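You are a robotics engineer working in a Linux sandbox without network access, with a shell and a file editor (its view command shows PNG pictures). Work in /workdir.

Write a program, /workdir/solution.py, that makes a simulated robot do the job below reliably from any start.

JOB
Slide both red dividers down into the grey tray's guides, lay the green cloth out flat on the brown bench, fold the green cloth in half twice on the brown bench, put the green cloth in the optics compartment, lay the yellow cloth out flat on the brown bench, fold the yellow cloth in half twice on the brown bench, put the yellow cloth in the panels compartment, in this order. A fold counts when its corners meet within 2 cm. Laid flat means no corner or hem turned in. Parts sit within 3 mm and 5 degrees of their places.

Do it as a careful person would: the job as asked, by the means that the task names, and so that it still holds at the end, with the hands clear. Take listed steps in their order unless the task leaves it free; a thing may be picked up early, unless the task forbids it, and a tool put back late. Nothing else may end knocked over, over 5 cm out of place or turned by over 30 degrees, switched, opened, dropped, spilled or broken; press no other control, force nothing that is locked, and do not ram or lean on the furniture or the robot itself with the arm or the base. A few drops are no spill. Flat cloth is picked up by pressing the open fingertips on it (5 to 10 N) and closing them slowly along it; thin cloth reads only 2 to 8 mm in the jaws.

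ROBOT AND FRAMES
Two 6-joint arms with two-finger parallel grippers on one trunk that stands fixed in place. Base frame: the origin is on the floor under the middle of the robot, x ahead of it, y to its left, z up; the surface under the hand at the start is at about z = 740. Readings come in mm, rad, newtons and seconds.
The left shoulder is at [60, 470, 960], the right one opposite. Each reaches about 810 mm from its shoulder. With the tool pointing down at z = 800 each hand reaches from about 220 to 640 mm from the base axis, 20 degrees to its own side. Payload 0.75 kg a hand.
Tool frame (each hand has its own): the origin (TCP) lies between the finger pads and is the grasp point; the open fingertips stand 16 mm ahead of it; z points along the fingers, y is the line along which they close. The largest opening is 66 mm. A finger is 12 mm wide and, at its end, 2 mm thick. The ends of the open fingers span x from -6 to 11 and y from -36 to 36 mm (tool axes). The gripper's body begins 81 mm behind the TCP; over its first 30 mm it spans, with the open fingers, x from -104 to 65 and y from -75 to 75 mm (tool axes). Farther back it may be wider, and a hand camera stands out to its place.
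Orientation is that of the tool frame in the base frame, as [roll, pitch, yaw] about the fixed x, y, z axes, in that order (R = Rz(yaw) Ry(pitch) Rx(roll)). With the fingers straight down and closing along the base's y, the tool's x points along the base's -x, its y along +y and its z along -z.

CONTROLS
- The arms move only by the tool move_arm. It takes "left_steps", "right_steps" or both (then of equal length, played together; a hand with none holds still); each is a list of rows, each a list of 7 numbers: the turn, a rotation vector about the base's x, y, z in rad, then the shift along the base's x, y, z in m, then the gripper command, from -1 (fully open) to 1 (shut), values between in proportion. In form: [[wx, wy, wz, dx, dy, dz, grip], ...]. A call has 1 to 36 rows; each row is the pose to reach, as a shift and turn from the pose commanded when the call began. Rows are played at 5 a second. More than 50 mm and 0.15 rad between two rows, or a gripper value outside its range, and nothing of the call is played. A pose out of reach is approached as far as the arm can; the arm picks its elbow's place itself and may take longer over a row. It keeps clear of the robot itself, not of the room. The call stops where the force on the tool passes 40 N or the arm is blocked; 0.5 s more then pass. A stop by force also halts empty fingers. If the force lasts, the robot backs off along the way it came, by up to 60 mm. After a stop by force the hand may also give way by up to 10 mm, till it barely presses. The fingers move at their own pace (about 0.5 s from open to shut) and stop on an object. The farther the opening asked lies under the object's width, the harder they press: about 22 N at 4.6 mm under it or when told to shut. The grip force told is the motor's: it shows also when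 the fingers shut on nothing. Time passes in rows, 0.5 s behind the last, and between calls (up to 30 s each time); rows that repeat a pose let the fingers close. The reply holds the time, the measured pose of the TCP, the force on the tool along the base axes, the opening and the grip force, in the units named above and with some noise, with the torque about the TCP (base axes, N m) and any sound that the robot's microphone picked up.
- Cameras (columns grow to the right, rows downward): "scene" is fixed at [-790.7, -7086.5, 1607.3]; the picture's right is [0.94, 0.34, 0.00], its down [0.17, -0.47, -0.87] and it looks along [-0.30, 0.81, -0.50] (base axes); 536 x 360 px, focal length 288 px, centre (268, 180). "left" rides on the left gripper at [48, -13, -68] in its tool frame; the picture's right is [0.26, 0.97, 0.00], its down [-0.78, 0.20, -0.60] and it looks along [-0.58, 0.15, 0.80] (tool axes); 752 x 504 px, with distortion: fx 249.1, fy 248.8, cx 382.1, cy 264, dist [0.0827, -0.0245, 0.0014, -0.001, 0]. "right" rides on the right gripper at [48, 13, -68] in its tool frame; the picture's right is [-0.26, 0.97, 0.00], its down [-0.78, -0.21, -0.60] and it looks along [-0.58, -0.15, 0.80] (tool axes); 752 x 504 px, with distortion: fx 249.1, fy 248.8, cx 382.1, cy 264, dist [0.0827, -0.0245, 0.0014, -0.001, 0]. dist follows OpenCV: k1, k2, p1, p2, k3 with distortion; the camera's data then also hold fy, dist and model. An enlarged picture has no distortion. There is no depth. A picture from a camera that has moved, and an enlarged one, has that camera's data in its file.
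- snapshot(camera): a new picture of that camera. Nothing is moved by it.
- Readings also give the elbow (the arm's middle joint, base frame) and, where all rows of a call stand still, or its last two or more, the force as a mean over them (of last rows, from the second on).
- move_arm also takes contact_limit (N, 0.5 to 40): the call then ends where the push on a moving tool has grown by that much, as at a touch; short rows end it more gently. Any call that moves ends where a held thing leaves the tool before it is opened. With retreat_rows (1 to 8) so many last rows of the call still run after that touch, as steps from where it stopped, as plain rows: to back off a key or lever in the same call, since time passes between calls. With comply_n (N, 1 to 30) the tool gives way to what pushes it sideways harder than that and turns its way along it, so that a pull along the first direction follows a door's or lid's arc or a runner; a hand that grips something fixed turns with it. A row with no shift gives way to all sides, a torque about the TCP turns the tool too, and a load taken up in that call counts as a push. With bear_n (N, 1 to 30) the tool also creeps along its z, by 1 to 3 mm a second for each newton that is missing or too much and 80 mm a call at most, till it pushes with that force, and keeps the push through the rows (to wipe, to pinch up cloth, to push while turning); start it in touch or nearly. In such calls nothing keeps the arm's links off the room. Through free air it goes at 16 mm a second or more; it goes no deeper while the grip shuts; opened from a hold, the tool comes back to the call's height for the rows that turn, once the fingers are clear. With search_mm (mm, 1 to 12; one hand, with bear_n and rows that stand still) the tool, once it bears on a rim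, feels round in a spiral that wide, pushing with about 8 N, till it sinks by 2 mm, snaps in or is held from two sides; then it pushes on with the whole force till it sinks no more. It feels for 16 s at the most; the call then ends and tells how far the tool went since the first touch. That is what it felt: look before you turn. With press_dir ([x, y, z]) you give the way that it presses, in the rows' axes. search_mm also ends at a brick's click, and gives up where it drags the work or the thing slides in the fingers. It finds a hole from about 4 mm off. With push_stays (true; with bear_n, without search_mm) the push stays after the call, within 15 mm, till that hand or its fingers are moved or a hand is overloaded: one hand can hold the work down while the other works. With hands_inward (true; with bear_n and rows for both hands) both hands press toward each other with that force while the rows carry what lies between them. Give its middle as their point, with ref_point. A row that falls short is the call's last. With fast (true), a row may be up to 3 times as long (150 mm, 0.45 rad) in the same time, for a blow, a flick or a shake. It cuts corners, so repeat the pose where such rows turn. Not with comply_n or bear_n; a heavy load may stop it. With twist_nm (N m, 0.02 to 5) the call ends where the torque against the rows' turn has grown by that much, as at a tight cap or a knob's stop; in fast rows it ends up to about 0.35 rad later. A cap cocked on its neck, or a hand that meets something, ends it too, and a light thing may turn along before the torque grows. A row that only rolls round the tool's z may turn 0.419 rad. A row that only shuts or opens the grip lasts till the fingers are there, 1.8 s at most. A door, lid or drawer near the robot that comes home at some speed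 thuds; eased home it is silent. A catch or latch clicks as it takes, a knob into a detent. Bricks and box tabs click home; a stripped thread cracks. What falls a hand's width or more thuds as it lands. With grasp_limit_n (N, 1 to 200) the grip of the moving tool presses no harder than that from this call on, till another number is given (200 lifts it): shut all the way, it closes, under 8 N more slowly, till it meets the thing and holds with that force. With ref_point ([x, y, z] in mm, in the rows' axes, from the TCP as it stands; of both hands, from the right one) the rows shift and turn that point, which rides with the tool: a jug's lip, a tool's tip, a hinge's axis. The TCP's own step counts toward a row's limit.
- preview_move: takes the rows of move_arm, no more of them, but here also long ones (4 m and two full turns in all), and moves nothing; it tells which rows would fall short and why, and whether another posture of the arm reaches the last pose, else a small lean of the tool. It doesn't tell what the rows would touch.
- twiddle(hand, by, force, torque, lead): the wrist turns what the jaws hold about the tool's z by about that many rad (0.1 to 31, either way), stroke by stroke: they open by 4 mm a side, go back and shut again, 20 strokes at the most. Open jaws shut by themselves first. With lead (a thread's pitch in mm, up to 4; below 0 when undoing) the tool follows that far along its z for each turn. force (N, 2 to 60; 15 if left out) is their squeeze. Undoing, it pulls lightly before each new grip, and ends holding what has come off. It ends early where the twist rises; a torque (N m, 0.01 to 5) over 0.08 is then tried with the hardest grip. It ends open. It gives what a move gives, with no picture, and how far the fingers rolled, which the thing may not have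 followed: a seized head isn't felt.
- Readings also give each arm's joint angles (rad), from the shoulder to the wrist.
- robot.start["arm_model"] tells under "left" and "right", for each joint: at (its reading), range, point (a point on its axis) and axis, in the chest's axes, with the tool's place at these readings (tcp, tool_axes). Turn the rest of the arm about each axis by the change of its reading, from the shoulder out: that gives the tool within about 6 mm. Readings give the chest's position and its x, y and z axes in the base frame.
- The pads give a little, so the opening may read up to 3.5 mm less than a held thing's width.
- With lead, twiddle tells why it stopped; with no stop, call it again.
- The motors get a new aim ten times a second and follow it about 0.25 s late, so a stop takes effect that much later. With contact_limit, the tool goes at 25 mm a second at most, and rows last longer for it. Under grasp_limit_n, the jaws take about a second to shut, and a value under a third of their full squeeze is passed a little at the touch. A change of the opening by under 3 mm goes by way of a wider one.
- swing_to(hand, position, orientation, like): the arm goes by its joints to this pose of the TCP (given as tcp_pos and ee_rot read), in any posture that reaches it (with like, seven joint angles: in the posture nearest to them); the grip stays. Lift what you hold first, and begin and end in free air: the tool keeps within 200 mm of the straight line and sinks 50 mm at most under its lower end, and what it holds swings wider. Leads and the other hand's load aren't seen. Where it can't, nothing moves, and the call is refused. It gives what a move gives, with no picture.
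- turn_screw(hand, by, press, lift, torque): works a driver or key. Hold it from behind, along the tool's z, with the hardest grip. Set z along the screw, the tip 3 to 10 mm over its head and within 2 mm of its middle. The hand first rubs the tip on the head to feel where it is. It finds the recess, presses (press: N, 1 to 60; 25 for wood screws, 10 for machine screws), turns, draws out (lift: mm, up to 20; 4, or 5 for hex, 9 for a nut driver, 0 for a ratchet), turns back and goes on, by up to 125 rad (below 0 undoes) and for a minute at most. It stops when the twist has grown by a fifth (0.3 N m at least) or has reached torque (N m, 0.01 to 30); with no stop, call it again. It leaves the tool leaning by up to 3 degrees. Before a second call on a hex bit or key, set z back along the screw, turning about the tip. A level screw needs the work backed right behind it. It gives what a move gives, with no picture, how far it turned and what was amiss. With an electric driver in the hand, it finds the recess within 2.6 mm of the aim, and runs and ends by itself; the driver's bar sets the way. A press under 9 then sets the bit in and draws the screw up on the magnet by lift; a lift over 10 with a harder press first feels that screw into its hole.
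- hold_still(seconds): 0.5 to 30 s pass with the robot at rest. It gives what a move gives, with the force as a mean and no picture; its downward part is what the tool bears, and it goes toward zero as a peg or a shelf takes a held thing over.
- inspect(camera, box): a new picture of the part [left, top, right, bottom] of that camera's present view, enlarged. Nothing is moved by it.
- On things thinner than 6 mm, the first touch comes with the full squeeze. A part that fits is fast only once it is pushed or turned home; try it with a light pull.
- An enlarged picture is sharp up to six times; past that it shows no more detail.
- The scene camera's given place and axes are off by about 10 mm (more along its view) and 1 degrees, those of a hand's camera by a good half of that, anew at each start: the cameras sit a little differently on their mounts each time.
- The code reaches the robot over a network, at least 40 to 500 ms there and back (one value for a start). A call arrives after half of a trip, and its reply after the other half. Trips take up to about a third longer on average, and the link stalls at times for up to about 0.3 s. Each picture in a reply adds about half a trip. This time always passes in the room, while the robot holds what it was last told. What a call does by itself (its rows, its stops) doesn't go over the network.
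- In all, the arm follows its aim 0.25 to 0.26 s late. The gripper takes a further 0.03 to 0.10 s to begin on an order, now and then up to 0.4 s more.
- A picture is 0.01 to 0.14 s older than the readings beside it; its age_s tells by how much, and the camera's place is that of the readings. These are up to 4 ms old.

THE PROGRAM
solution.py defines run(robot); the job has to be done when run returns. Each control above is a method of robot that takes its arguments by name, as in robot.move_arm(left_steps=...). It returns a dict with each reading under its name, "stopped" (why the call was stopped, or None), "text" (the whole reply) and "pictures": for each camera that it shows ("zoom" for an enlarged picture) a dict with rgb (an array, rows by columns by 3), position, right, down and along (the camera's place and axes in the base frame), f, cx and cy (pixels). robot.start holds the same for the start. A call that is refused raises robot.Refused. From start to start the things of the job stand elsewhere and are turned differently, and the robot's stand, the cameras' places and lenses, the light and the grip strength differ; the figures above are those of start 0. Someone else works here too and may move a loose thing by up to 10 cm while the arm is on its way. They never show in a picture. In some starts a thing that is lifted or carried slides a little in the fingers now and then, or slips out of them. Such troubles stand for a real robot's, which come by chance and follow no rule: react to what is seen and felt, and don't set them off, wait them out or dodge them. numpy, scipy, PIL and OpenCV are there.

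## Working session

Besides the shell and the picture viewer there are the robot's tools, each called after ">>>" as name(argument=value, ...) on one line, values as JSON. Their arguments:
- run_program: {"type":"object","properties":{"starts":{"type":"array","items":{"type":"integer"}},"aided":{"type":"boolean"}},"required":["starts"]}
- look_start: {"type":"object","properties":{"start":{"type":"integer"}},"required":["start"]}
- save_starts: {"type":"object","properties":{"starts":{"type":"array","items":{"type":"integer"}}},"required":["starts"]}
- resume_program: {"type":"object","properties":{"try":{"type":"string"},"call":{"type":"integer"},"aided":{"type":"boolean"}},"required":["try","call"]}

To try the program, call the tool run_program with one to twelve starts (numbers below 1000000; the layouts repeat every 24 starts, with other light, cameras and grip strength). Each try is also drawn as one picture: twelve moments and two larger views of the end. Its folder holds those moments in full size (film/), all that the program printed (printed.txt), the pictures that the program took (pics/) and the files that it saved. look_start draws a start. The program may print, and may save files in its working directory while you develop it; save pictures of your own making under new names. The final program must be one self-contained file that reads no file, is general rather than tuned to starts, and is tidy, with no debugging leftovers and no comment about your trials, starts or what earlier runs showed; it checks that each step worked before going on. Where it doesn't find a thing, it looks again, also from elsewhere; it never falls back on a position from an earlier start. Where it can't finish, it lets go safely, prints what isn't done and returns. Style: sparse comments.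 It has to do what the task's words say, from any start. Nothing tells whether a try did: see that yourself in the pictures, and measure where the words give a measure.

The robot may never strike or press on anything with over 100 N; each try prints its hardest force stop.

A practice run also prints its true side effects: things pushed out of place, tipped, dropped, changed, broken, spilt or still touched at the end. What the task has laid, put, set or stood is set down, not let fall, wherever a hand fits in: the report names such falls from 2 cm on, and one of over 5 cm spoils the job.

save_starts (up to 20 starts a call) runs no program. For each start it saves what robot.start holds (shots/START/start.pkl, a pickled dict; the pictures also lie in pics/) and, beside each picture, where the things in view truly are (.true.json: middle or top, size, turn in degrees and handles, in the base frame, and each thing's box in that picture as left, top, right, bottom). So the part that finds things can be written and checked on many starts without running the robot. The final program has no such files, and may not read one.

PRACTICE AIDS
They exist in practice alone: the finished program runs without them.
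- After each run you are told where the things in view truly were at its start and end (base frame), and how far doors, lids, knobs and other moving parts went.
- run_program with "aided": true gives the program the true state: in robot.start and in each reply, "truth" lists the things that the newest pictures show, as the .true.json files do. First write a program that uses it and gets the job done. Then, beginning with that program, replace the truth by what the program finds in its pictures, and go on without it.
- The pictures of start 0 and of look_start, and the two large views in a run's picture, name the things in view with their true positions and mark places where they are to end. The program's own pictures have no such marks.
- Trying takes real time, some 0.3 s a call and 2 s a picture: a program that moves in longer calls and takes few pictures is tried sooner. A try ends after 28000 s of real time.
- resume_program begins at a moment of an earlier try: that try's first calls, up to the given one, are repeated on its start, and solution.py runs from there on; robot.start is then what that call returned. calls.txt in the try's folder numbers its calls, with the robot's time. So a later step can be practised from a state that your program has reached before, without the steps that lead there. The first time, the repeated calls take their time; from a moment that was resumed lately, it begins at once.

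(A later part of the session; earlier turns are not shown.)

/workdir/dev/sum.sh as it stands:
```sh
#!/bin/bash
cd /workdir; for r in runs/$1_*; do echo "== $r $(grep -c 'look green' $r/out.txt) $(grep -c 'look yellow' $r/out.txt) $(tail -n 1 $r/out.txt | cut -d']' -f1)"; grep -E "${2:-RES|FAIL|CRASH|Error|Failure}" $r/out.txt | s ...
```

>>> run_program(starts=[49,53,59,56,57,60,62,63,65,66,67,68], aided=true)

```text
start 49: the program ran to its end; ended at 1204 s after 532 calls; force stops 0; side effects: none; picture: runs/106_start49/film.png
truly, at the start (base frame, mm): divider middle [394.0, -157.0, 762.0], turned 166.0 degrees; divider middle [550.0, -75.0, 762.0], turned -170.0 degrees; green cloth middle [341.0, 162.0, 758.0], its own corners [[331.0, 151.0, 740.0], [301.0, 97.0, 749.0], [329.0, 117.0, 776.0], [384.0, 235.0, 741.0]], 27% lying open; brown bench top [585.0, -100.0, 740.0], turned -90.0 degrees; optics compartment top [365.0, -410.0, 744.0], turned -90.0 degrees; yellow cloth middle [532.0, 215.0, 762.0], its own corners [[502.0, 321.0, 741.0], [490.0, 219.0, 741.0], [473.0, 172.0, 741.0], [595.0, 140.0, 743.0]], 23% lying open; panels compartment top [589.0, -410.0, 744.0], turned -90.0 degrees; cloth tray middle [477.0, -410.0, 757.0], turned -90.0 degrees
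truly, at the end (base frame, mm): divider middle [497.0, -410.0, 766.0], turned 90.0 degrees; divider middle [455.0, -410.0, 766.0], turned 90.0 degrees; green cloth middle [362.0, -407.0, 749.0], its own corners [[303.0, -350.0, 752.0], [307.0, -340.0, 756.0], [299.0, -347.0, 748.0], [299.0, -342.0, 745.0]], 25% lying open; brown bench top [585.0, -100.0, 740.0], turned -90.0 degrees; optics compartment top [364.0, -410.0, 744.0], turned -90.0 degrees; yellow cloth middle [591.0, -415.0, 750.0], its own corners [[549.0, -342.0, 746.0], [542.0, -342.0, 746.0], [546.0, -346.0, 753.0], [542.0, -341.0, 745.0]], 24% lying open; panels compartment top [588.0, -410.0, 744.0], turned -90.0 degrees; cloth tray middle [476.0, -410.0, 757.0], turned -90.0 degrees

start 53: the program ran to its end; ended at 2443 s after 1184 calls; force stops 0; side effects: none; picture: runs/106_start53/film.png
truly, at the start (base frame, mm): divider middle [350.0, -12.0, 762.0], turned 100.0 degrees; divider middle [544.0, 9.0, 762.0], turned -57.0 degrees; green cloth middle [362.0, 260.0, 754.0], its own corners [[398.0, 247.0, 741.0], [339.0, 186.0, 745.0], [367.0, 155.0, 776.0], [389.0, 316.0, 741.0]], 25% lying open; brown bench top [635.0, -50.0, 740.0], turned -90.0 degrees; optics compartment top [415.0, -360.0, 744.0], turned -90.0 degrees; yellow cloth middle [605.0, 224.0, 762.0], its own corners [[532.0, 294.0, 741.0], [577.0, 220.0, 741.0], [592.0, 141.0, 741.0], [662.0, 143.0, 745.0]], 21% lying open; panels compartment top [639.0, -360.0, 744.0], turned -90.0 degrees
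truly, at the end (base frame, mm): divider middle [548.0, -360.0, 766.0], turned 90.0 degrees; divider middle [506.0, -360.0, 766.0], turned -90.0 degrees; green cloth middle [452.0, 18.0, 743.0], its own corners [[335.0, 156.0, 741.0], [330.0, -93.0, 741.0], [536.0, -121.0, 754.0], [497.0, 111.0, 741.0]], 80% lying open; brown bench top [635.0, -50.0, 740.0], turned -90.0 degrees; optics compartment top [415.0, -360.0, 744.0], turned -90.0 degrees; yellow cloth middle [672.0, 366.0, 755.0], its own corners [[610.0, 367.0, 763.0], [657.0, 412.0, 757.0], [644.0, 347.0, 741.0], [655.0, 299.0, 741.0]], 22% lying open; panels compartment top [639.0, -360.0, 744.0], turned -90.0 degrees; cloth tray middle [527.0, -360.0, 757.0], turned -90.0 degrees
Not done: the green cloth into OPTICS, the yellow cloth into PANELS (out of time).

start 59: the program ran to its end; ended at 2154 s after 1139 calls; force stops 0; side effects: none; picture: runs/106_start59/film.png
truly, at the start (base frame, mm): divider middle [369.0, -267.0, 762.0], turned -118.0 degrees; divider middle [606.0, -326.0, 762.0], turned 129.0 degrees; green cloth middle [351.0, 70.0, 761.0], its own corners [[354.0, 56.0, 740.0], [320.0, -6.0, 748.0], [335.0, 46.0, 783.0], [411.0, 144.0, 741.0]], 28% lying open; brown bench top [585.0, -200.0, 740.0], turned -90.0 degrees; optics compartment top [365.0, -510.0, 744.0], turned -90.0 degrees; yellow cloth middle [540.0, 29.0, 761.0], its own corners [[493.0, 124.0, 741.0], [527.0, 43.0, 741.0], [550.0, -64.0, 741.0], [548.0, -40.0, 782.0]], 19% lying open; cloth tray middle [477.0, -510.0, 757.0], turned -90.0 degrees
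truly, at the end (base frame, mm): divider middle [497.0, -509.0, 766.0], turned -90.0 degrees; divider middle [455.0, -510.0, 766.0], turned 90.0 degrees; green cloth middle [350.0, -519.0, 749.0], its own corners [[280.0, -484.0, 780.0], [287.0, -472.0, 746.0], [288.0, -470.0, 748.0], [281.0, -478.0, 775.0]], 28% lying open; brown bench top [585.0, -200.0, 740.0], turned -90.0 degrees; optics compartment top [364.0, -510.0, 744.0], turned -90.0 degrees; yellow cloth middle [485.0, 27.0, 746.0], its own corners [[481.0, 215.0, 745.0], [468.0, 14.0, 741.0], [498.0, -150.0, 760.0], [366.0, -9.0, 763.0]], 57% lying open; panels compartment top [588.0, -510.0, 744.0], turned -90.0 degrees; cloth tray middle [476.0, -510.0, 757.0], turned -90.0 degrees
Not done: the yellow cloth into PANELS (out of time).

start 56: the program ran to its end; ended at 364 s after 186 calls; force stops 0; side effects: none; picture: runs/106_start56/film.png
truly, at the start (base frame, mm): divider middle [566.0, -98.0, 762.0], turned 116.0 degrees; divider middle [397.0, -89.0, 762.0], turned 47.0 degrees; green cloth middle [339.0, 274.0, 756.0], its own corners [[373.0, 272.0, 741.0], [335.0, 201.0, 741.0], [380.0, 177.0, 769.0], [364.0, 393.0, 742.0]], 31% lying open; optics compartment top [365.0, -410.0, 744.0], turned -90.0 degrees; yellow cloth middle [578.0, 181.0, 762.0], its own corners [[502.0, 255.0, 741.0], [535.0, 179.0, 741.0], [552.0, 112.0, 741.0], [656.0, 100.0, 743.0]], 23% lying open; panels compartment top [589.0, -410.0, 744.0], turned -90.0 degrees; cloth tray middle [477.0, -410.0, 757.0], turned -90.0 degrees
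truly, at the end (base frame, mm): divider middle [455.0, -410.0, 766.0], turned 90.0 degrees; divider middle [497.0, -409.0, 766.0], turned 90.0 degrees; green cloth middle [420.0, 16.0, 741.0], its own corners [[303.0, -130.0, 747.0], [565.0, -99.0, 741.0], [535.0, 163.0, 747.0], [281.0, 121.0, 741.0]], 100% lying open; brown bench top [585.0, -100.0, 740.0], turned -90.0 degrees; optics compartment top [364.0, -410.0, 744.0], turned -90.0 degrees; yellow cloth middle [678.0, 375.0, 757.0], its own corners [[614.0, 344.0, 753.0], [681.0, 364.0, 741.0], [617.0, 400.0, 741.0], [668.0, 300.0, 741.0]], 20% lying open; cloth tray middle [476.0, -410.0, 757.0], turned -90.0 degrees
Not done: the green cloth into OPTICS, the yellow cloth into PANELS (row 1 steps farther than a row can; nothing moved).

start 57: the program ran to its end; ended at 1834 s after 882 calls; force stops 0; side effects: dusting cloth is still touched; picture: runs/106_start57/film.png
truly, at the start (base frame, mm): divider middle [384.0, -64.0, 762.0], turned 53.0 degrees; divider middle [601.0, -64.0, 762.0], turned 173.0 degrees; green cloth middle [399.0, 294.0, 758.0], its own corners [[382.0, 288.0, 740.0], [333.0, 218.0, 749.0], [372.0, 262.0, 766.0], [457.0, 339.0, 741.0]], 29% lying open; brown bench top [635.0, -50.0, 740.0], turned -90.0 degrees; yellow cloth middle [590.0, 245.0, 762.0], its own corners [[560.0, 348.0, 741.0], [558.0, 278.0, 741.0], [522.0, 173.0, 741.0], [632.0, 224.0, 775.0]], 21% lying open; panels compartment top [639.0, -360.0, 744.0], turned -90.0 degrees
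truly, at the end (base frame, mm): brown bench top [635.0, -50.0, 740.0], turned -90.0 degrees; yellow cloth middle [2.0, 493.0, 1019.0], its own corners [[4.0, 532.0, 916.0], [-33.0, 525.0, 921.0], [10.0, 513.0, 1000.0], [-2.0, 500.0, 977.0]], 12% lying open
Not done: the yellow cloth into PANELS (an arm is blocked on its way).

start 60: the program ran to its end; ended at 909 s after 454 calls; force stops 0; side effects: none; picture: runs/106_start60/film.png
truly, at the start (base frame, mm): divider middle [387.0, 73.0, 762.0], turned -81.0 degrees; divider middle [535.0, -2.0, 762.0], turned -42.0 degrees; green cloth middle [315.0, 253.0, 753.0], its own corners [[338.0, 246.0, 741.0], [279.0, 180.0, 754.0], [306.0, 152.0, 745.0], [390.0, 354.0, 743.0]], 33% lying open; brown bench top [585.0, 0.0, 740.0], turned -90.0 degrees; optics compartment top [365.0, -310.0, 744.0], turned -90.0 degrees; yellow cloth middle [563.0, 255.0, 760.0], its own corners [[509.0, 357.0, 741.0], [535.0, 262.0, 740.0], [546.0, 169.0, 741.0], [670.0, 230.0, 742.0]], 26% lying open; panels compartment top [589.0, -310.0, 744.0], turned -90.0 degrees; cloth tray middle [477.0, -310.0, 757.0], turned -90.0 degrees
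truly, at the end (base frame, mm): divider middle [499.0, -311.0, 766.0], turned -90.0 degrees; divider middle [456.0, -310.0, 766.0], turned -90.0 degrees; green cloth middle [372.0, -305.0, 748.0], its own corners [[318.0, -243.0, 754.0], [323.0, -237.0, 754.0], [316.0, -235.0, 749.0], [313.0, -237.0, 745.0]], 26% lying open; brown bench top [585.0, 0.0, 740.0], turned -90.0 degrees; optics compartment top [365.0, -310.0, 744.0], turned -90.0 degrees; yellow cloth middle [596.0, -305.0, 749.0], its own corners [[566.0, -230.0, 755.0], [552.0, -246.0, 747.0], [556.0, -221.0, 745.0], [555.0, -223.0, 753.0]], 26% lying open; panels compartment top [589.0, -310.0, 744.0], turned -90.0 degrees; cloth tray middle [477.0, -310.0, 757.0], turned -90.0 degrees

start 62: the program ran to its end; ended at 2332 s after 1208 calls; force stops 1, the hardest at 40 N; side effects: none; picture: runs/106_start62/film.png
truly, at the start (base frame, mm): divider middle [445.0, -54.0, 762.0], turned -76.0 degrees; divider middle [642.0, -131.0, 762.0], turned 73.0 degrees; green cloth middle [373.0, 224.0, 754.0], its own corners [[409.0, 198.0, 741.0], [348.0, 148.0, 742.0], [424.0, 120.0, 765.0], [417.0, 314.0, 741.0]], 34% lying open; brown bench top [635.0, -50.0, 740.0], turned -90.0 degrees; optics compartment top [415.0, -360.0, 744.0], turned -90.0 degrees; yellow cloth middle [626.0, 204.0, 760.0], its own corners [[596.0, 305.0, 741.0], [623.0, 204.0, 740.0], [641.0, 85.0, 741.0], [628.0, 229.0, 799.0]], 24% lying open
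truly, at the end (base frame, mm): divider middle [548.0, -360.0, 766.0], turned -90.0 degrees; divider middle [506.0, -361.0, 766.0], turned 90.0 degrees; green cloth middle [370.0, 121.0, 743.0], its own corners [[308.0, 254.0, 743.0], [312.0, 245.0, 754.0], [310.0, -9.0, 744.0], [313.0, -10.0, 741.0]], 51% lying open; brown bench top [635.0, -50.0, 740.0], turned -90.0 degrees; optics compartment top [415.0, -360.0, 744.0], turned -90.0 degrees; yellow cloth middle [668.0, 369.0, 753.0], its own corners [[611.0, 361.0, 768.0], [639.0, 409.0, 741.0], [658.0, 309.0, 741.0], [668.0, 394.0, 741.0]], 19% lying open; panels compartment top [639.0, -361.0, 744.0], turned -90.0 degrees; cloth tray middle [527.0, -360.0, 757.0], turned -90.0 degrees
Not done: the green cloth into OPTICS, the yellow cloth into PANELS (out of time).

start 63: the program ran to its end; ended at 1407 s after 761 calls; force stops 0; side effects: none; picture: runs/106_start63/film.png
truly, at the start (base frame, mm): divider middle [376.0, -197.0, 762.0], turned 106.0 degrees; divider middle [522.0, -126.0, 762.0], turned 94.0 degrees; green cloth middle [362.0, 270.0, 757.0], its own corners [[383.0, 257.0, 741.0], [322.0, 200.0, 752.0], [363.0, 274.0, 782.0], [444.0, 361.0, 741.0]], 28% lying open; brown bench top [585.0, -100.0, 740.0], turned -90.0 degrees; optics compartment top [365.0, -410.0, 744.0], turned -90.0 degrees; yellow cloth middle [535.0, 161.0, 761.0], its own corners [[483.0, 258.0, 741.0], [517.0, 169.0, 753.0], [538.0, 81.0, 741.0], [571.0, 79.0, 747.0]], 20% lying open; panels compartment top [589.0, -410.0, 744.0], turned -90.0 degrees; cloth tray middle [477.0, -410.0, 757.0], turned -90.0 degrees
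truly, at the end (base frame, mm): divider middle [456.0, -411.0, 766.0], turned 90.0 degrees; divider middle [498.0, -411.0, 766.0], turned 90.0 degrees; green cloth middle [376.0, -416.0, 750.0], its own corners [[325.0, -342.0, 746.0], [320.0, -343.0, 745.0], [325.0, -353.0, 750.0], [329.0, -348.0, 752.0]], 24% lying open; brown bench top [585.0, -100.0, 740.0], turned -90.0 degrees; optics compartment top [364.0, -410.0, 744.0], turned -90.0 degrees; yellow cloth middle [586.0, -407.0, 748.0], its own corners [[540.0, -340.0, 754.0], [542.0, -335.0, 748.0], [537.0, -334.0, 748.0], [534.0, -336.0, 748.0]], 26% lying open; panels compartment top [588.0, -410.0, 744.0], turned -90.0 degrees; cloth tray middle [476.0, -410.0, 757.0], turned -90.0 degrees

start 65: the program ran to its end; ended at 1527 s after 746 calls; force stops 0; side effects: none; picture: runs/106_start65/film.png
truly, at the start (base frame, mm): divider middle [563.0, -49.0, 762.0], turned -82.0 degrees; divider middle [382.0, -78.0, 762.0], turned 40.0 degrees; green cloth middle [322.0, 354.0, 758.0], its own corners [[325.0, 336.0, 740.0], [301.0, 270.0, 752.0], [398.0, 268.0, 777.0], [358.0, 456.0, 741.0]], 32% lying open; optics compartment top [365.0, -310.0, 744.0], turned -90.0 degrees; yellow cloth middle [532.0, 239.0, 753.0], its own corners [[502.0, 381.0, 741.0], [489.0, 249.0, 740.0], [481.0, 164.0, 741.0], [657.0, 241.0, 746.0]], 42% lying open; panels compartment top [589.0, -310.0, 744.0], turned -90.0 degrees; cloth tray middle [477.0, -310.0, 757.0], turned -90.0 degrees
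truly, at the end (base frame, mm): divider middle [454.0, -310.0, 766.0], turned 90.0 degrees; divider middle [496.0, -311.0, 766.0], turned 90.0 degrees; green cloth middle [372.0, -297.0, 749.0], its own corners [[325.0, -232.0, 750.0], [315.0, -224.0, 745.0], [317.0, -228.0, 748.0], [328.0, -224.0, 750.0]], 26% lying open; optics compartment top [363.0, -310.0, 744.0], turned -90.0 degrees; yellow cloth middle [594.0, -304.0, 749.0], its own corners [[549.0, -227.0, 750.0], [548.0, -227.0, 745.0], [557.0, -233.0, 765.0], [554.0, -226.0, 754.0]], 25% lying open; panels compartment top [587.0, -310.0, 744.0], turned -90.0 degrees; cloth tray middle [475.0, -310.0, 757.0], turned -90.0 degrees

start 66: the program ran to its end; ended at 2515 s after 1181 calls; force stops 0; side effects: none; picture: runs/106_start66/film.png
truly, at the start (base frame, mm): divider middle [517.0, 47.0, 762.0], turned -106.0 degrees; divider middle [351.0, -4.0, 762.0], turned -56.0 degrees; green cloth middle [346.0, 385.0, 759.0], its own corners [[353.0, 361.0, 741.0], [316.0, 300.0, 764.0], [329.0, 363.0, 778.0], [398.0, 452.0, 741.0]], 27% lying open; optics compartment top [365.0, -310.0, 744.0], turned -90.0 degrees; yellow cloth middle [567.0, 258.0, 757.0], its own corners [[524.0, 367.0, 742.0], [534.0, 273.0, 741.0], [510.0, 179.0, 741.0], [611.0, 247.0, 741.0]], 24% lying open; panels compartment top [589.0, -310.0, 744.0], turned -90.0 degrees; cloth tray middle [477.0, -310.0, 757.0], turned -90.0 degrees
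truly, at the end (base frame, mm): divider middle [454.0, -311.0, 766.0], turned -90.0 degrees; divider middle [495.0, -310.0, 766.0], turned -90.0 degrees; green cloth middle [398.0, 11.0, 742.0], its own corners [[520.0, 152.0, 741.0], [514.0, -98.0, 742.0], [284.0, -126.0, 741.0], [272.0, 120.0, 741.0]], 95% lying open; brown bench top [585.0, 0.0, 740.0], turned -90.0 degrees; optics compartment top [362.0, -310.0, 744.0], turned -90.0 degrees; yellow cloth middle [619.0, 363.0, 752.0], its own corners [[625.0, 349.0, 741.0], [523.0, 381.0, 741.0], [674.0, 368.0, 773.0], [669.0, 387.0, 751.0]], 20% lying open; panels compartment top [586.0, -311.0, 744.0], turned -90.0 degrees; cloth tray middle [474.0, -310.0, 757.0], turned -90.0 degrees
Not done: the green cloth into OPTICS, the yellow cloth into PANELS (out of time).

start 67: the program ran to its end; ended at 1634 s after 888 calls; force stops 0; side effects: none; picture: runs/106_start67/film.png
truly, at the start (base frame, mm): divider middle [475.0, -174.0, 762.0], turned -23.0 degrees; divider middle [373.0, -23.0, 762.0], turned 60.0 degrees; green cloth middle [385.0, 292.0, 757.0], its own corners [[375.0, 290.0, 740.0], [326.0, 236.0, 766.0], [356.0, 185.0, 747.0], [471.0, 359.0, 743.0]], 31% lying open; brown bench top [635.0, -50.0, 740.0], turned -90.0 degrees; optics compartment top [415.0, -360.0, 744.0], turned -90.0 degrees; yellow cloth middle [642.0, 160.0, 756.0], its own corners [[576.0, 252.0, 744.0], [625.0, 180.0, 741.0], [629.0, 80.0, 741.0], [701.0, 85.0, 741.0]], 21% lying open; panels compartment top [639.0, -360.0, 744.0], turned -90.0 degrees; cloth tray middle [527.0, -360.0, 757.0], turned -90.0 degrees
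truly, at the end (base frame, mm): divider middle [506.0, -361.0, 766.0], turned -90.0 degrees; divider middle [548.0, -361.0, 766.0], turned 90.0 degrees; green cloth middle [412.0, -365.0, 750.0], its own corners [[344.0, -310.0, 749.0], [338.0, -312.0, 745.0], [338.0, -316.0, 745.0], [353.0, -320.0, 759.0]], 24% lying open; brown bench top [635.0, -50.0, 740.0], turned -90.0 degrees; optics compartment top [415.0, -360.0, 744.0], turned -90.0 degrees; yellow cloth middle [647.0, -347.0, 749.0], its own corners [[606.0, -271.0, 763.0], [602.0, -271.0, 753.0], [615.0, -281.0, 754.0], [616.0, -274.0, 762.0]], 26% lying open; panels compartment top [639.0, -360.0, 744.0], turned -90.0 degrees; cloth tray middle [527.0, -360.0, 757.0], turned -90.0 degrees

start 68: the program ran to its end; ended at 893 s after 482 calls; force stops 0; side effects: none; picture: runs/106_start68/film.png
truly, at the start (base frame, mm): divider middle [320.0, -43.0, 762.0], turned 57.0 degrees; divider middle [483.0, -47.0, 762.0], turned 32.0 degrees; green cloth middle [314.0, 303.0, 763.0], its own corners [[325.0, 302.0, 740.0], [305.0, 223.0, 755.0], [395.0, 222.0, 769.0], [340.0, 379.0, 741.0]], 24% lying open; brown bench top [585.0, 0.0, 740.0], turned -90.0 degrees; optics compartment top [365.0, -310.0, 744.0], turned -90.0 degrees; yellow cloth middle [578.0, 301.0, 757.0], its own corners [[524.0, 368.0, 753.0], [548.0, 296.0, 741.0], [555.0, 217.0, 741.0], [659.0, 269.0, 753.0]], 21% lying open; panels compartment top [589.0, -310.0, 744.0], turned -90.0 degrees
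truly, at the end (base frame, mm): divider middle [496.0, -309.0, 766.0], turned 90.0 degrees; divider middle [454.0, -309.0, 766.0], turned 90.0 degrees; green cloth middle [362.0, -319.0, 749.0], its own corners [[296.0, -271.0, 758.0], [291.0, -265.0, 745.0], [293.0, -261.0, 745.0], [294.0, -264.0, 747.0]], 25% lying open; brown bench top [585.0, 0.0, 740.0], turned -90.0 degrees; optics compartment top [364.0, -310.0, 744.0], turned -90.0 degrees; yellow cloth middle [587.0, -311.0, 749.0], its own corners [[537.0, -253.0, 756.0], [539.0, -236.0, 751.0], [539.0, -239.0, 754.0], [536.0, -246.0, 753.0]], 25% lying open; panels compartment top [588.0, -310.0, 744.0], turned -90.0 degrees; cloth tray middle [476.0, -310.0, 757.0], turned -90.0 degrees
```

```bash
cd /workdir; dev/sum.sh 106 'RES (folded|stowed|flat|out)|FAIL|CRASH' 175 | sed 's/RES //' | sed -n 1,175p
```

```text
== runs/106_start49 16 11 [1200s c531 r2050
[503s c236] flat dt 6 z [4,1,1,10] open 0.97 top 15.0
[546s c255] folded? 1 [-2,9,11,-1] [1,5,12,2] worst 2 5.17 recess [14,31] L[1,-14,3] R[-31,11,8]
[720s c331] flat dt 11 z [6,1,3,10] open 0.96 top 10.0
[760s c348] folded? 1 [0,5,2,-2] [11,7,4,2] worst 2 -3.68 recess [8,9] L[-7,-8,3] R[4,4,3]
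[799s c366] folded? 2 [-7,4,5,-3] [7,5,5,5] worst 2 -6.35 recess [13] [[0,0,1],[-4,-8,1],[-3,-11,8],[1,2,9]] planar 14
[861s c386] stowed? True 1.03 [5,7,2,3] 9 [[0,0,5],[0,-5,8],[4,-8,12],[8,2,16]] planar 11
[1056s c473] flat dt -1 z [1,12,1,1] open 0.99 top 12.0
[1093s c491] folded? 1 [-1,5,-1,-2] [4,7,4,2] worst 2 -6.05 recess [3,11] L[-3,-1,0] R[-3,11,9]
[1139s c511] folded? 2 [7,-1,0,-3] [14,3,2,3] worst 0 -4.45 recess [11] [[0,0,1],[-17,3,1],[-4,-2,1],[-6,4,7]] planar 17
[1200s c531] stowed? True 0.95 [0,5,4,1] 5 [[0,0,5],[7,-1,6],[0,-1,6],[4,-5,13]] planar 7
== runs/106_start53 64 2 [2440s c1183 r4669
[398s c191] flat dt 3 z [2,1,1,14] open 0.98 top 14.0
[432s c209] folded? 1 [7,16,-4,-3] [1,19,5,3] worst 9 5.14 recess [1,2] L[-38,-18,0] R[2,-14,0]
[621s c307] flat dt 1 z [1,1,1,18] open 0.99 top 18.0
[659s c326] folded? 1 [-1,6,-1,4] [1,4,8,5] worst 10 -5.96 recess [2,11] L[-3,-2,0] R[10,-6,0]
[681s c336] FAIL the lower half has moved < second_fold
[799s c401] flat dt 9 z [10,11,1,1] open 0.99 top 11.0
[835s c418] folded? 1 [0,4,1,1] [1,4,5,7] worst 2 -4.86 recess [6,6] L[4,-2,11] R[3,7,1]
[873s c436] folded? 2 [1,3,3,-3] [2,3,2,2] worst 1 -8.19 recess [9] [[0,0,1],[3,0,4],[0,-8,8],[-3,-5,10]] planar 9
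[884s c440] FAIL the cloth is out of reach < stow take
[892s c444] folded? 2 [1,3,4,-4] [2,3,3,2] worst 2 -7.93 recess [8] [[0,0,1],[3,0,4],[0,-8,8],[-3,-5,10]] planar 9
[903s c448] FAIL the cloth is out of reach < stow take
[1125s c550] flat dt 8 z [1,1,1,11] open 0.99 top 12.0
[1164s c569] folded? 1 [-2,9,2,1] [0,6,13,0] worst 10 -0.32 recess [9,15] L[1,-7,12] R[-12,11,5]
[1711s c839] flat dt 11 z [1,7,1,1] open 0.98 top 13.0
[1750s c858] folded? 1 [2,3,-1,0] [1,6,4,11] worst 0 -3.79 recess [5,0] L[-1,-5,1] R[-4,-1,1]
[1788s c876] folded? 2 [3,0,1,2] [2,7,1,2] worst 9 -6.82 recess [11] [[0,0,6],[1,3,6],[-2,-10,6],[-6,0,7]] planar 13
[1799s c880] FAIL the cloth is out of reach < stow take
[1806s c884] folded? 2 [3,1,1,2] [2,7,2,2] worst 9 -6.25 recess [11] [[0,0,6],[1,3,6],[-2,-10,6],[-6,0,7]] planar 13
[1817s c888] FAIL the cloth is out of reach < stow take
[2162s c1053] flat dt 20 z [1,14,2,1] open 0.98 top 14.0
[2200s c1072] folded? 1 [-3,2,3,-3] [2,2,9,2] worst 2 -2.95 recess [10,1] L[4,-6,11] R[15,-6,2]
[2240s c1092] folded? 2 [6,1,-2,0] [3,9,2,3] worst 9 -4.73 recess [18] [[0,0,5],[-8,-13,9],[0,-18,9],[3,-3,12]] planar 18
[2440s c1183] out of time
[2440s c1183] FAIL out of time < run trace_step
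== runs/106_start56 5 2 [358s c183 r586
[60s c36] FAIL the divider slipped out
[358s c183] FAIL row 1 steps farther than a row can; nothing moved < run spread smooth_corners smooth touch go travel move play send call _answer
== runs/106_start57 34 15 [1834s c882 r3390
[112s c61] FAIL the divider doesn't go into its guides
[907s c454] flat dt 8 z [1,1,12,10] open 0.99 top 12.0
[941s c473] folded? 1 [1,4,2,2] [13,5,6,2] worst 2 -3.57 recess [5,0] L[1,-5,11] R[4,-6,1]
[1279s c636] flat dt 11 z [12,2,1,8] open 0.99 top 12.0
[1312s c653] folded? 1 [-2,4,1,2] [1,6,2,7] worst 2 -4.97 recess [0,8] L[3,6,11] R[4,6,1]
[1349s c671] folded? 2 [-1,5,1,0] [1,4,4,1] worst 1 -6.69 recess [9] [[0,0,1],[0,6,9],[2,-2,10],[9,8,11]] planar 12
[1400s c691] stowed? True 1.03 [4,7,3,1] 14 [[0,0,5],[8,-5,16],[13,0,17],[3,0,18]] planar 13
[1574s c767] FAIL a hand has lost the cloth < spread lay check_laid
[1696s c819] FAIL the yellow cloth is out of reach < spread lift_by_tip
[1716s c829] FAIL the yellow cloth is out of reach < spread lift_by_tip
[1734s c836] FAIL the yellow cloth is out of reach < spread lift_by_tip
[1770s c855] FAIL the yellow cloth is out of reach < spread lift_by_tip
[1789s c865] FAIL the yellow cloth is out of reach < spread lift_by_tip
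[1802s c869] FAIL the yellow cloth is out of reach < spread lift_by_tip
[1821s c876] FAIL the yellow cloth is out of reach < spread lift_by_tip
[1831s c879] FAIL an arm is blocked on its way < run put_down let_go go
== runs/106_start59 46 14 [2150s c1138 r4622
[600s c327] flat dt 2 z [13,1,7,17] open 1.0 top 17.0
[630s c345] folded? 1 [0,6,0,1] [6,5,6,9] worst 0 -5.16 recess [0,3] L[3,-1,0] R[2,0,10]
[664s c363] folded? 2 [-2,3,5,2] [4,3,3,5] worst 2 -6.6 recess [27] [[0,0,1],[-3,0,1],[3,5,1],[5,-16,24]] planar 21
[830s c444] FAIL a hand has lost the cloth < spread lay check_laid
[1022s c545] flat dt -2 z [4,2,13,12] open 0.98 top 13.0
[1056s c564] folded? 1 [0,4,2,6] [2,3,7,1] worst 2 -3.92 recess [0,3] L[-3,0,3] R[1,0,15]
[1092s c584] folded? 2 [-2,3,5,2] [2,5,3,4] worst 2 -6.57 recess [23] [[0,0,1],[-3,0,1],[6,6,2],[3,-11,24]] planar 17
[1397s c744] flat dt 6 z [4,1,7,1] open 0.99 top 10.0
[1431s c763] folded? 1 [-1,6,-1,3] [0,5,4,2] worst 1 -6.06 recess [13,0] L[-8,-14,0] R[0,-2,1]
[1586s c851] flat dt 8 z [6,1,5,1] open 1.0 top 10.0
[1620s c870] folded? 1 [3,4,0,4] [3,2,2,13] worst 0 -2.92 recess [1,7] L[-5,0,3] R[6,4,2]
[1655s c890] folded? 2 [-2,-2,3,-1] [15,7,3,1] worst 8 -4.24 recess [1] [[0,0,2],[-3,1,4],[0,8,13],[-5,6,15]] planar 8
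[1705s c909] stowed? True 1.14 [30,13,1,1] 5 [[0,0,6],[1,2,8],[-6,-6,35],[-7,-12,40]] planar 16
[1912s c1019] flat dt 12 z [8,1,5,15] open 0.98 top 15.0
[1946s c1038] folded? 1 [-3,4,-2,0] [0,4,4,2] worst 14 -6.8 recess [5,8] L[4,3,8] R[1,8,1]
[2150s c1138] out of time
[2150s c1138] FAIL out of time < run trace_step
== runs/106_start60 9 14 [907s c453 r1626
[368s c187] flat dt 11 z [4,1,7,1] open 0.99 top 9.0
[405s c205] folded? 1 [-5,3,4,1] [4,5,2,9] worst 2 -1.8 recess [0,6] L[1,3,2] R[5,7,1]
[443s c225] folded? 2 [-2,3,3,-1] [3,3,3,2] worst 2 -8.31 recess [7] [[0,0,2],[2,3,7],[6,0,11],[0,-1,14]] planar 6
[491s c244] stowed? True 1.02 [7,5,2,2] 8 [[0,0,5],[3,2,9],[10,0,14],[5,-6,14]] planar 10
[784s c396] flat dt -8 z [1,1,1,7] open 0.99 top 7.0
[822s c415] folded? 1 [1,2,0,-1] [13,3,5,8] worst 13 -1.08 recess [2,5] L[-2,-1,7] R[2,-7,0]
[858s c433] folded? 2 [0,-2,2,2] [9,4,2,4] worst 9 -9.39 recess [13] [[0,0,1],[-3,-2,8],[12,-21,11],[-1,-10,12]] planar 24
[907s c453] stowed? True 0.99 [4,6,5,1] 13 [[0,0,5],[-4,-25,7],[-1,-2,13],[10,-9,15]] planar 25
== runs/106_start62 62 2 [2329s c1207 r4668
[408s c220] flat dt 8 z [3,1,8,1] open 0.99 top 10.0
[451s c239] folded? 1 [-5,7,6,0] [3,9,9,13] worst 2 0.71 recess [8,0] L[-5,-8,0] R[-6,-2,2]
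[676s c357] flat dt 1 z [9,1,1,1] open 0.99 top 9.0
[708s c376] folded? 1 [-21,13,4,0] [0,8,14,1] worst 14 9.14 recess [0,1] L[-1,-11,1] R[17,-7,0]
[789s c409] FAIL the left hand doesn't hold the cloth < spread lay take check_hold
[989s c516] flat dt 14 z [9,-10,13,1] open 0.99 top 13.0
[1022s c535] folded? 1 [0,8,-1,0] [1,4,7,3] worst 1 -4.85 recess [6,0] L[-1,-8,1] R[-2,-8,3]
[1058s c555] folded? 2 [2,3,3,0] [1,7,2,3] worst 9 -6.01 recess [24] [[0,0,1],[1,8,1],[5,4,2],[-1,-15,3]] planar 23
[1224s c638] flat dt 4 z [14,8,1,2] open 0.98 top 14.0
[1258s c658] folded? 1 [1,1,1,5] [12,4,3,3] worst 2 -4.52 recess [1,9] L[0,1,10] R[3,-10,0]
[1279s c669] FAIL the lower half has moved < second_fold
[1293s c678] folded? 1 [-4,-3,38,23] [3,18,4,16] worst 13 38.02 recess [2,2] L[-41,-55,10] R[59,-50,7]
[1656s c873] flat dt -1 z [12,9,1,10] open 0.99 top 12.0
[1695s c892] folded? 1 [-1,4,0,-2] [2,6,8,2] worst 2 -5.16 recess [1,5] L[-1,-1,4] R[3,3,15]
[1730s c911] folded? 2 [-1,2,0,-1] [1,2,3,3] worst 14 -7.42 recess [21] [[0,0,1],[-2,-1,2],[2,-5,3],[3,-15,18]] planar 15
[1980s c1039] flat dt -4 z [1,1,8,4] open 1.0 top 9.0
[2012s c1058] folded? 1 [-1,3,1,-1] [2,3,4,2] worst 2 -4.49 recess [8,2] L[6,-4,0] R[2,2,5]
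[2048s c1078] folded? 2 [-4,0,6,1] [0,1,4,4] worst 14 -4.56 recess [13] [[0,0,1],[19,3,1],[2,-5,2],[2,-11,3]] planar 22
[2059s c1082] FAIL the cloth is out of reach < stow take
[2066s c1086] folded? 2 [-3,0,6,1] [1,2,4,5] worst 14 -5.01 recess [13] [[0,0,1],[19,3,1],[2,-5,2],[2,-11,3]] planar 22
[2076s c1090] FAIL the cloth is out of reach < stow take
[2294s c1191] flat dt 16 z [5,8,1,8] open 0.96 top 9.0
[2329s c1207] out of time
[2329s c1207] FAIL out of time < run trace_step
== runs/106_start63 11 30 [1405s c760 r2855
[386s c213] flat dt 5 z [4,8,5,5] open 0.98 top 10.0
[420s c232] folded? 1 [0,1,-2,0] [1,6,4,4] worst 13 -2.37 recess [1,4] L[2,7,5] R[-2,5,4]
[454s c250] folded? 2 [3,1,2,-8] [7,5,4,0] worst 13 -2.35 recess [9] [[0,0,1],[2,7,2],[-3,2,8],[1,-4,11]] planar 11
[508s c270] stowed? True 0.94 [3,7,2,5] 10 [[0,0,5],[5,1,6],[5,-10,10],[9,-5,12]] planar 11
[759s c412] flat dt -7 z [1,4,6,1] open 0.98 top 16.0
[793s c431] folded? 1 [-3,11,6,3] [3,3,20,2] worst 10 6.88 recess [1,4] L[2,-7,0] R[26,-15,0]
[896s c487] flat dt 3 z [6,8,1,1] open 0.99 top 10.0
[927s c506] folded? 1 [-1,-2,1,4] [13,3,2,4] worst 2 -4.93 recess [8,3] L[2,-3,1] R[0,5,1]
[949s c518] FAIL the way is out of the left arm's reach < second_fold move
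[1286s c702] flat dt 3 z [6,4,8,1] open 1.0 top 8.0
[1321s c721] folded? 1 [1,4,1,3] [12,7,6,2] worst 0 -4.16 recess [1,6] L[3,4,3] R[-1,7,9]
[1358s c741] folded? 2 [1,7,3,-2] [9,5,6,4] worst 1 -4.34 recess [14] [[0,0,2],[2,6,5],[-1,7,7],[1,-4,14]] planar 11
[1405s c760] stowed? True 1.03 [16,4,1,1] 7 [[0,0,8],[-5,1,8],[-8,-1,8],[-2,-5,14]] planar 8
== runs/106_start65 24 14 [1524s c745 r2918
[109s c65] FAIL the divider doesn't go into its guides
[446s c223] flat dt -0 z [1,1,1,1] open 1.0 top 7.0
[486s c242] folded? 1 [1,3,2,5] [1,4,3,4] worst 2 -3.62 recess [3,6] L[2,-3,1] R[4,2,1]
[527s c262] folded? 2 [1,-6,4,10] [11,3,3,1] worst 12 -1.22 recess [31] [[0,0,1],[2,-3,2],[12,-27,7],[-3,14,9]] planar 44
[746s c377] flat dt 2 z [1,16,10,1] open 1.0 top 16.0
[781s c396] folded? 1 [-1,5,3,1] [4,4,5,7] worst 2 -2.78 recess [3,15] L[1,-2,1] R[4,11,15]
[962s c490] flat dt 12 z [1,12,1,3] open 0.96 top 12.0
[1001s c509] folded? 1 [-3,2,2,-2] [4,7,5,2] worst 13 -1.82 recess [2,5] L[-2,-4,3] R[2,0,4]
[1039s c529] folded? 2 [-3,2,5,0] [4,3,5,3] worst 2 -6.74 recess [13] [[0,0,1],[-1,-4,5],[6,2,8],[8,-7,9]] planar 11
[1090s c547] stowed? True 1.01 [8,4,2,2] 13 [[0,0,5],[2,-4,8],[10,-8,10],[13,0,10]] planar 13
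[1287s c632] flat dt 11 z [2,18,9,1] open 0.99 top 18.0
[1322s c651] folded? 1 [7,6,-10,0] [11,3,5,4] worst 0 1.79 recess [1,5] L[-2,3,1] R[0,6,1]
[1402s c688] flat dt 1 z [5,8,18,1] open 0.98 top 18.0
[1435s c706] folded? 1 [4,2,0,-3] [8,3,4,13] worst 0 -1.89 recess [2,5] L[-3,-1,5] R[0,3,5]
[1473s c726] folded? 2 [-3,4,3,-3] [5,1,6,2] worst 1 -7.51 recess [13] [[0,0,1],[2,1,1],[0,5,7],[8,-1,16]] planar 10
[1524s c745] stowed? True 0.97 [5,3,2,0] 9 [[0,0,5],[1,0,10],[6,1,14],[9,-6,25]] planar 11
== runs/106_start66 68 2 [2512s c1180 r4688
[1789s c830] flat dt 29 z [9,1,1,12] open 0.99 top 12.0
[1827s c847] folded? 1 [1,6,0,3] [1,3,3,2] worst 0 -4.95 recess [5,18] L[4,-2,12] R[-19,-19,1]
[1992s c926] flat dt 33 z [16,1,4,15] open 0.97 top 16.0
[2033s c945] folded? 1 [-1,3,2,2] [10,4,2,3] worst 2 -3.97 recess [4,16] L[2,0,13] R[-17,-22,0]
[2459s c1155] FAIL the hands can't lift the cloth together < spread lay lift_pair
[2512s c1180] out of time
[2512s c1180] FAIL out of time < run trace_step
== runs/106_start67 31 17 [1631s c887 r3041
[54s c37] FAIL the divider slipped out
[332s c193] flat dt -7 z [1,1,4,1] open 1.0 top 9.0
[366s c212] folded? 1 [-3,3,1,1] [2,6,6,9] worst 2 -4.43 recess [3,4] L[0,-4,1] R[4,-1,0]
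[401s c231] folded? 2 [-4,1,0,1] [3,2,3,2] worst 14 -9.08 recess [20] [[0,0,2],[1,-4,3],[3,-16,5],[10,-2,6]] planar 16
[656s c357] FAIL the cloth has moved < spread lay take shift
[776s c426] flat dt 4 z [6,4,1,1] open 0.98 top 10.0
[809s c444] folded? 1 [3,5,-4,0] [2,5,7,4] worst 0 -2.99 recess [1,2] L[-10,-5,0] R[0,3,10]
[844s c464] folded? 2 [15,0,-5,-2] [4,15,2,2] worst 0 3.79 recess [19] [[0,0,1],[8,4,1],[16,-5,5],[-14,-8,17]] planar 30
[990s c534] FAIL the left hand doesn't hold the cloth < spread lay check_hold
[1114s c601] flat dt 4 z [1,1,6,8] open 0.97 top 9.0
[1148s c620] folded? 1 [-2,2,0,-3] [0,5,3,3] worst 2 -5.39 recess [2,0] L[1,0,0] R[-6,1,1]
[1180s c638] folded? 2 [-3,1,0,-2] [1,3,4,2] worst 14 -9.24 recess [8] [[0,0,1],[1,-2,1],[0,3,6],[4,-2,15]] planar 6
[1225s c657] stowed? True 0.97 [5,7,2,3] 14 [[0,0,5],[0,-4,5],[6,2,9],[15,-8,19]] planar 17
[1522s c832] flat dt 17 z [2,14,1,1] open 0.97 top 14.0
[1554s c849] folded? 1 [-1,7,1,0] [3,5,6,3] worst 2 -4.95 recess [1,3] L[-1,4,4] R[0,-4,1]
[1586s c867] folded? 2 [-2,4,3,-2] [3,2,3,2] worst 1 -7.15 recess [11] [[0,0,1],[0,4,3],[1,-7,9],[1,-4,9]] planar 11
[1631s c887] stowed? True 1.06 [5,7,3,5] 11 [[0,0,13],[13,-10,14],[14,-3,22],[4,0,23]] planar 16
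== runs/106_start68 10 14 [891s c481 r1625
[342s c197] flat dt 4 z [14,6,8,11] open 0.99 top 14.0
[377s c216] folded? 1 [2,7,2,1] [5,5,3,16] worst 2 -3.26 recess [1,11] L[3,4,7] R[-2,10,10]
[411s c236] folded? 2 [1,-2,0,-4] [8,3,3,1] worst 14 -8.29 recess [14] [[0,0,1],[2,4,1],[-6,5,2],[4,1,19]] planar 11
[466s c254] stowed? True 0.96 [4,6,3,1] 8 [[0,0,5],[2,4,5],[3,1,7],[5,-6,18]] planar 10
[774s c424] flat dt 3 z [2,6,7,8] open 0.99 top 10.0
[808s c443] folded? 1 [2,4,2,5] [2,8,4,8] worst 0 -3.34 recess [3,6] L[-1,-2,4] R[0,5,7]
[842s c463] folded? 2 [3,3,2,-1] [3,3,4,3] worst 1 -8.34 recess [8] [[0,0,6],[0,-3,7],[-4,3,7],[3,-4,9]] planar 10
[891s c481] stowed? True 0.96 [2,7,3,4] 16 [[0,0,11],[-3,-10,13],[0,-3,14],[-2,-17,16]] planar 17
```

```bash
cd /workdir; ls runs | tail -15; wc -l src/*.py; cat dev/build.py
```

```text
103_start40
104_start40
105_start40
106_start49
106_start53
106_start56
106_start57
106_start59
106_start60
106_start62
106_start63
106_start65
106_start66
106_start67
106_start68
   145 src/p0_base.py
   308 src/p1_arm.py
   237 src/p2_view.py
   140 src/p3_survey.py
   146 src/p4_cell.py
   139 src/p5_dividers.py
   290 src/p6_insert.py
   142 src/p7_sheet.py
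   277 src/p8_hands.py
   269 src/p9_cloth.py
   150 src/pa_fold.py
    59 src/pb_run.py
  2302 total
import sys,glob,re
def build(final=False,extra=None,upto=None):
    parts=sorted(glob.glob('/workdir/src/p*.py'))
    txt=[open(p).read().rstrip()+'\n' for p in parts]
    if final:
        s='\n\n'.join(txt)
        return ''.join(l for l in s.splitlines(True) if not l.rstrip().endswith('#dbg'))
    s='\n\n'.join(txt)+'\n\n'+open('/workdir/dev/dbg.py').read()
    for e in extra or []: s+='\n\n'+open(e).read()
    if extra: s+='\n\n_run=run\ndef run(robot):\n    import traceback\n    try: _run(robot)\n    except Exception as e: trace("CRASH",traceback.format_exc()); print("CRASH",repr(e)[:100])\n'
    return s
if __name__=='__main__':
    a=sys.argv[1:]
    s=build('--final' in a,[x for x in a if not x.startswith('--')])
    compile(s,'solution.py','exec'); open('/workdir/solution.py','w').write(s); print('built',len(s.splitlines()),'lines')
```

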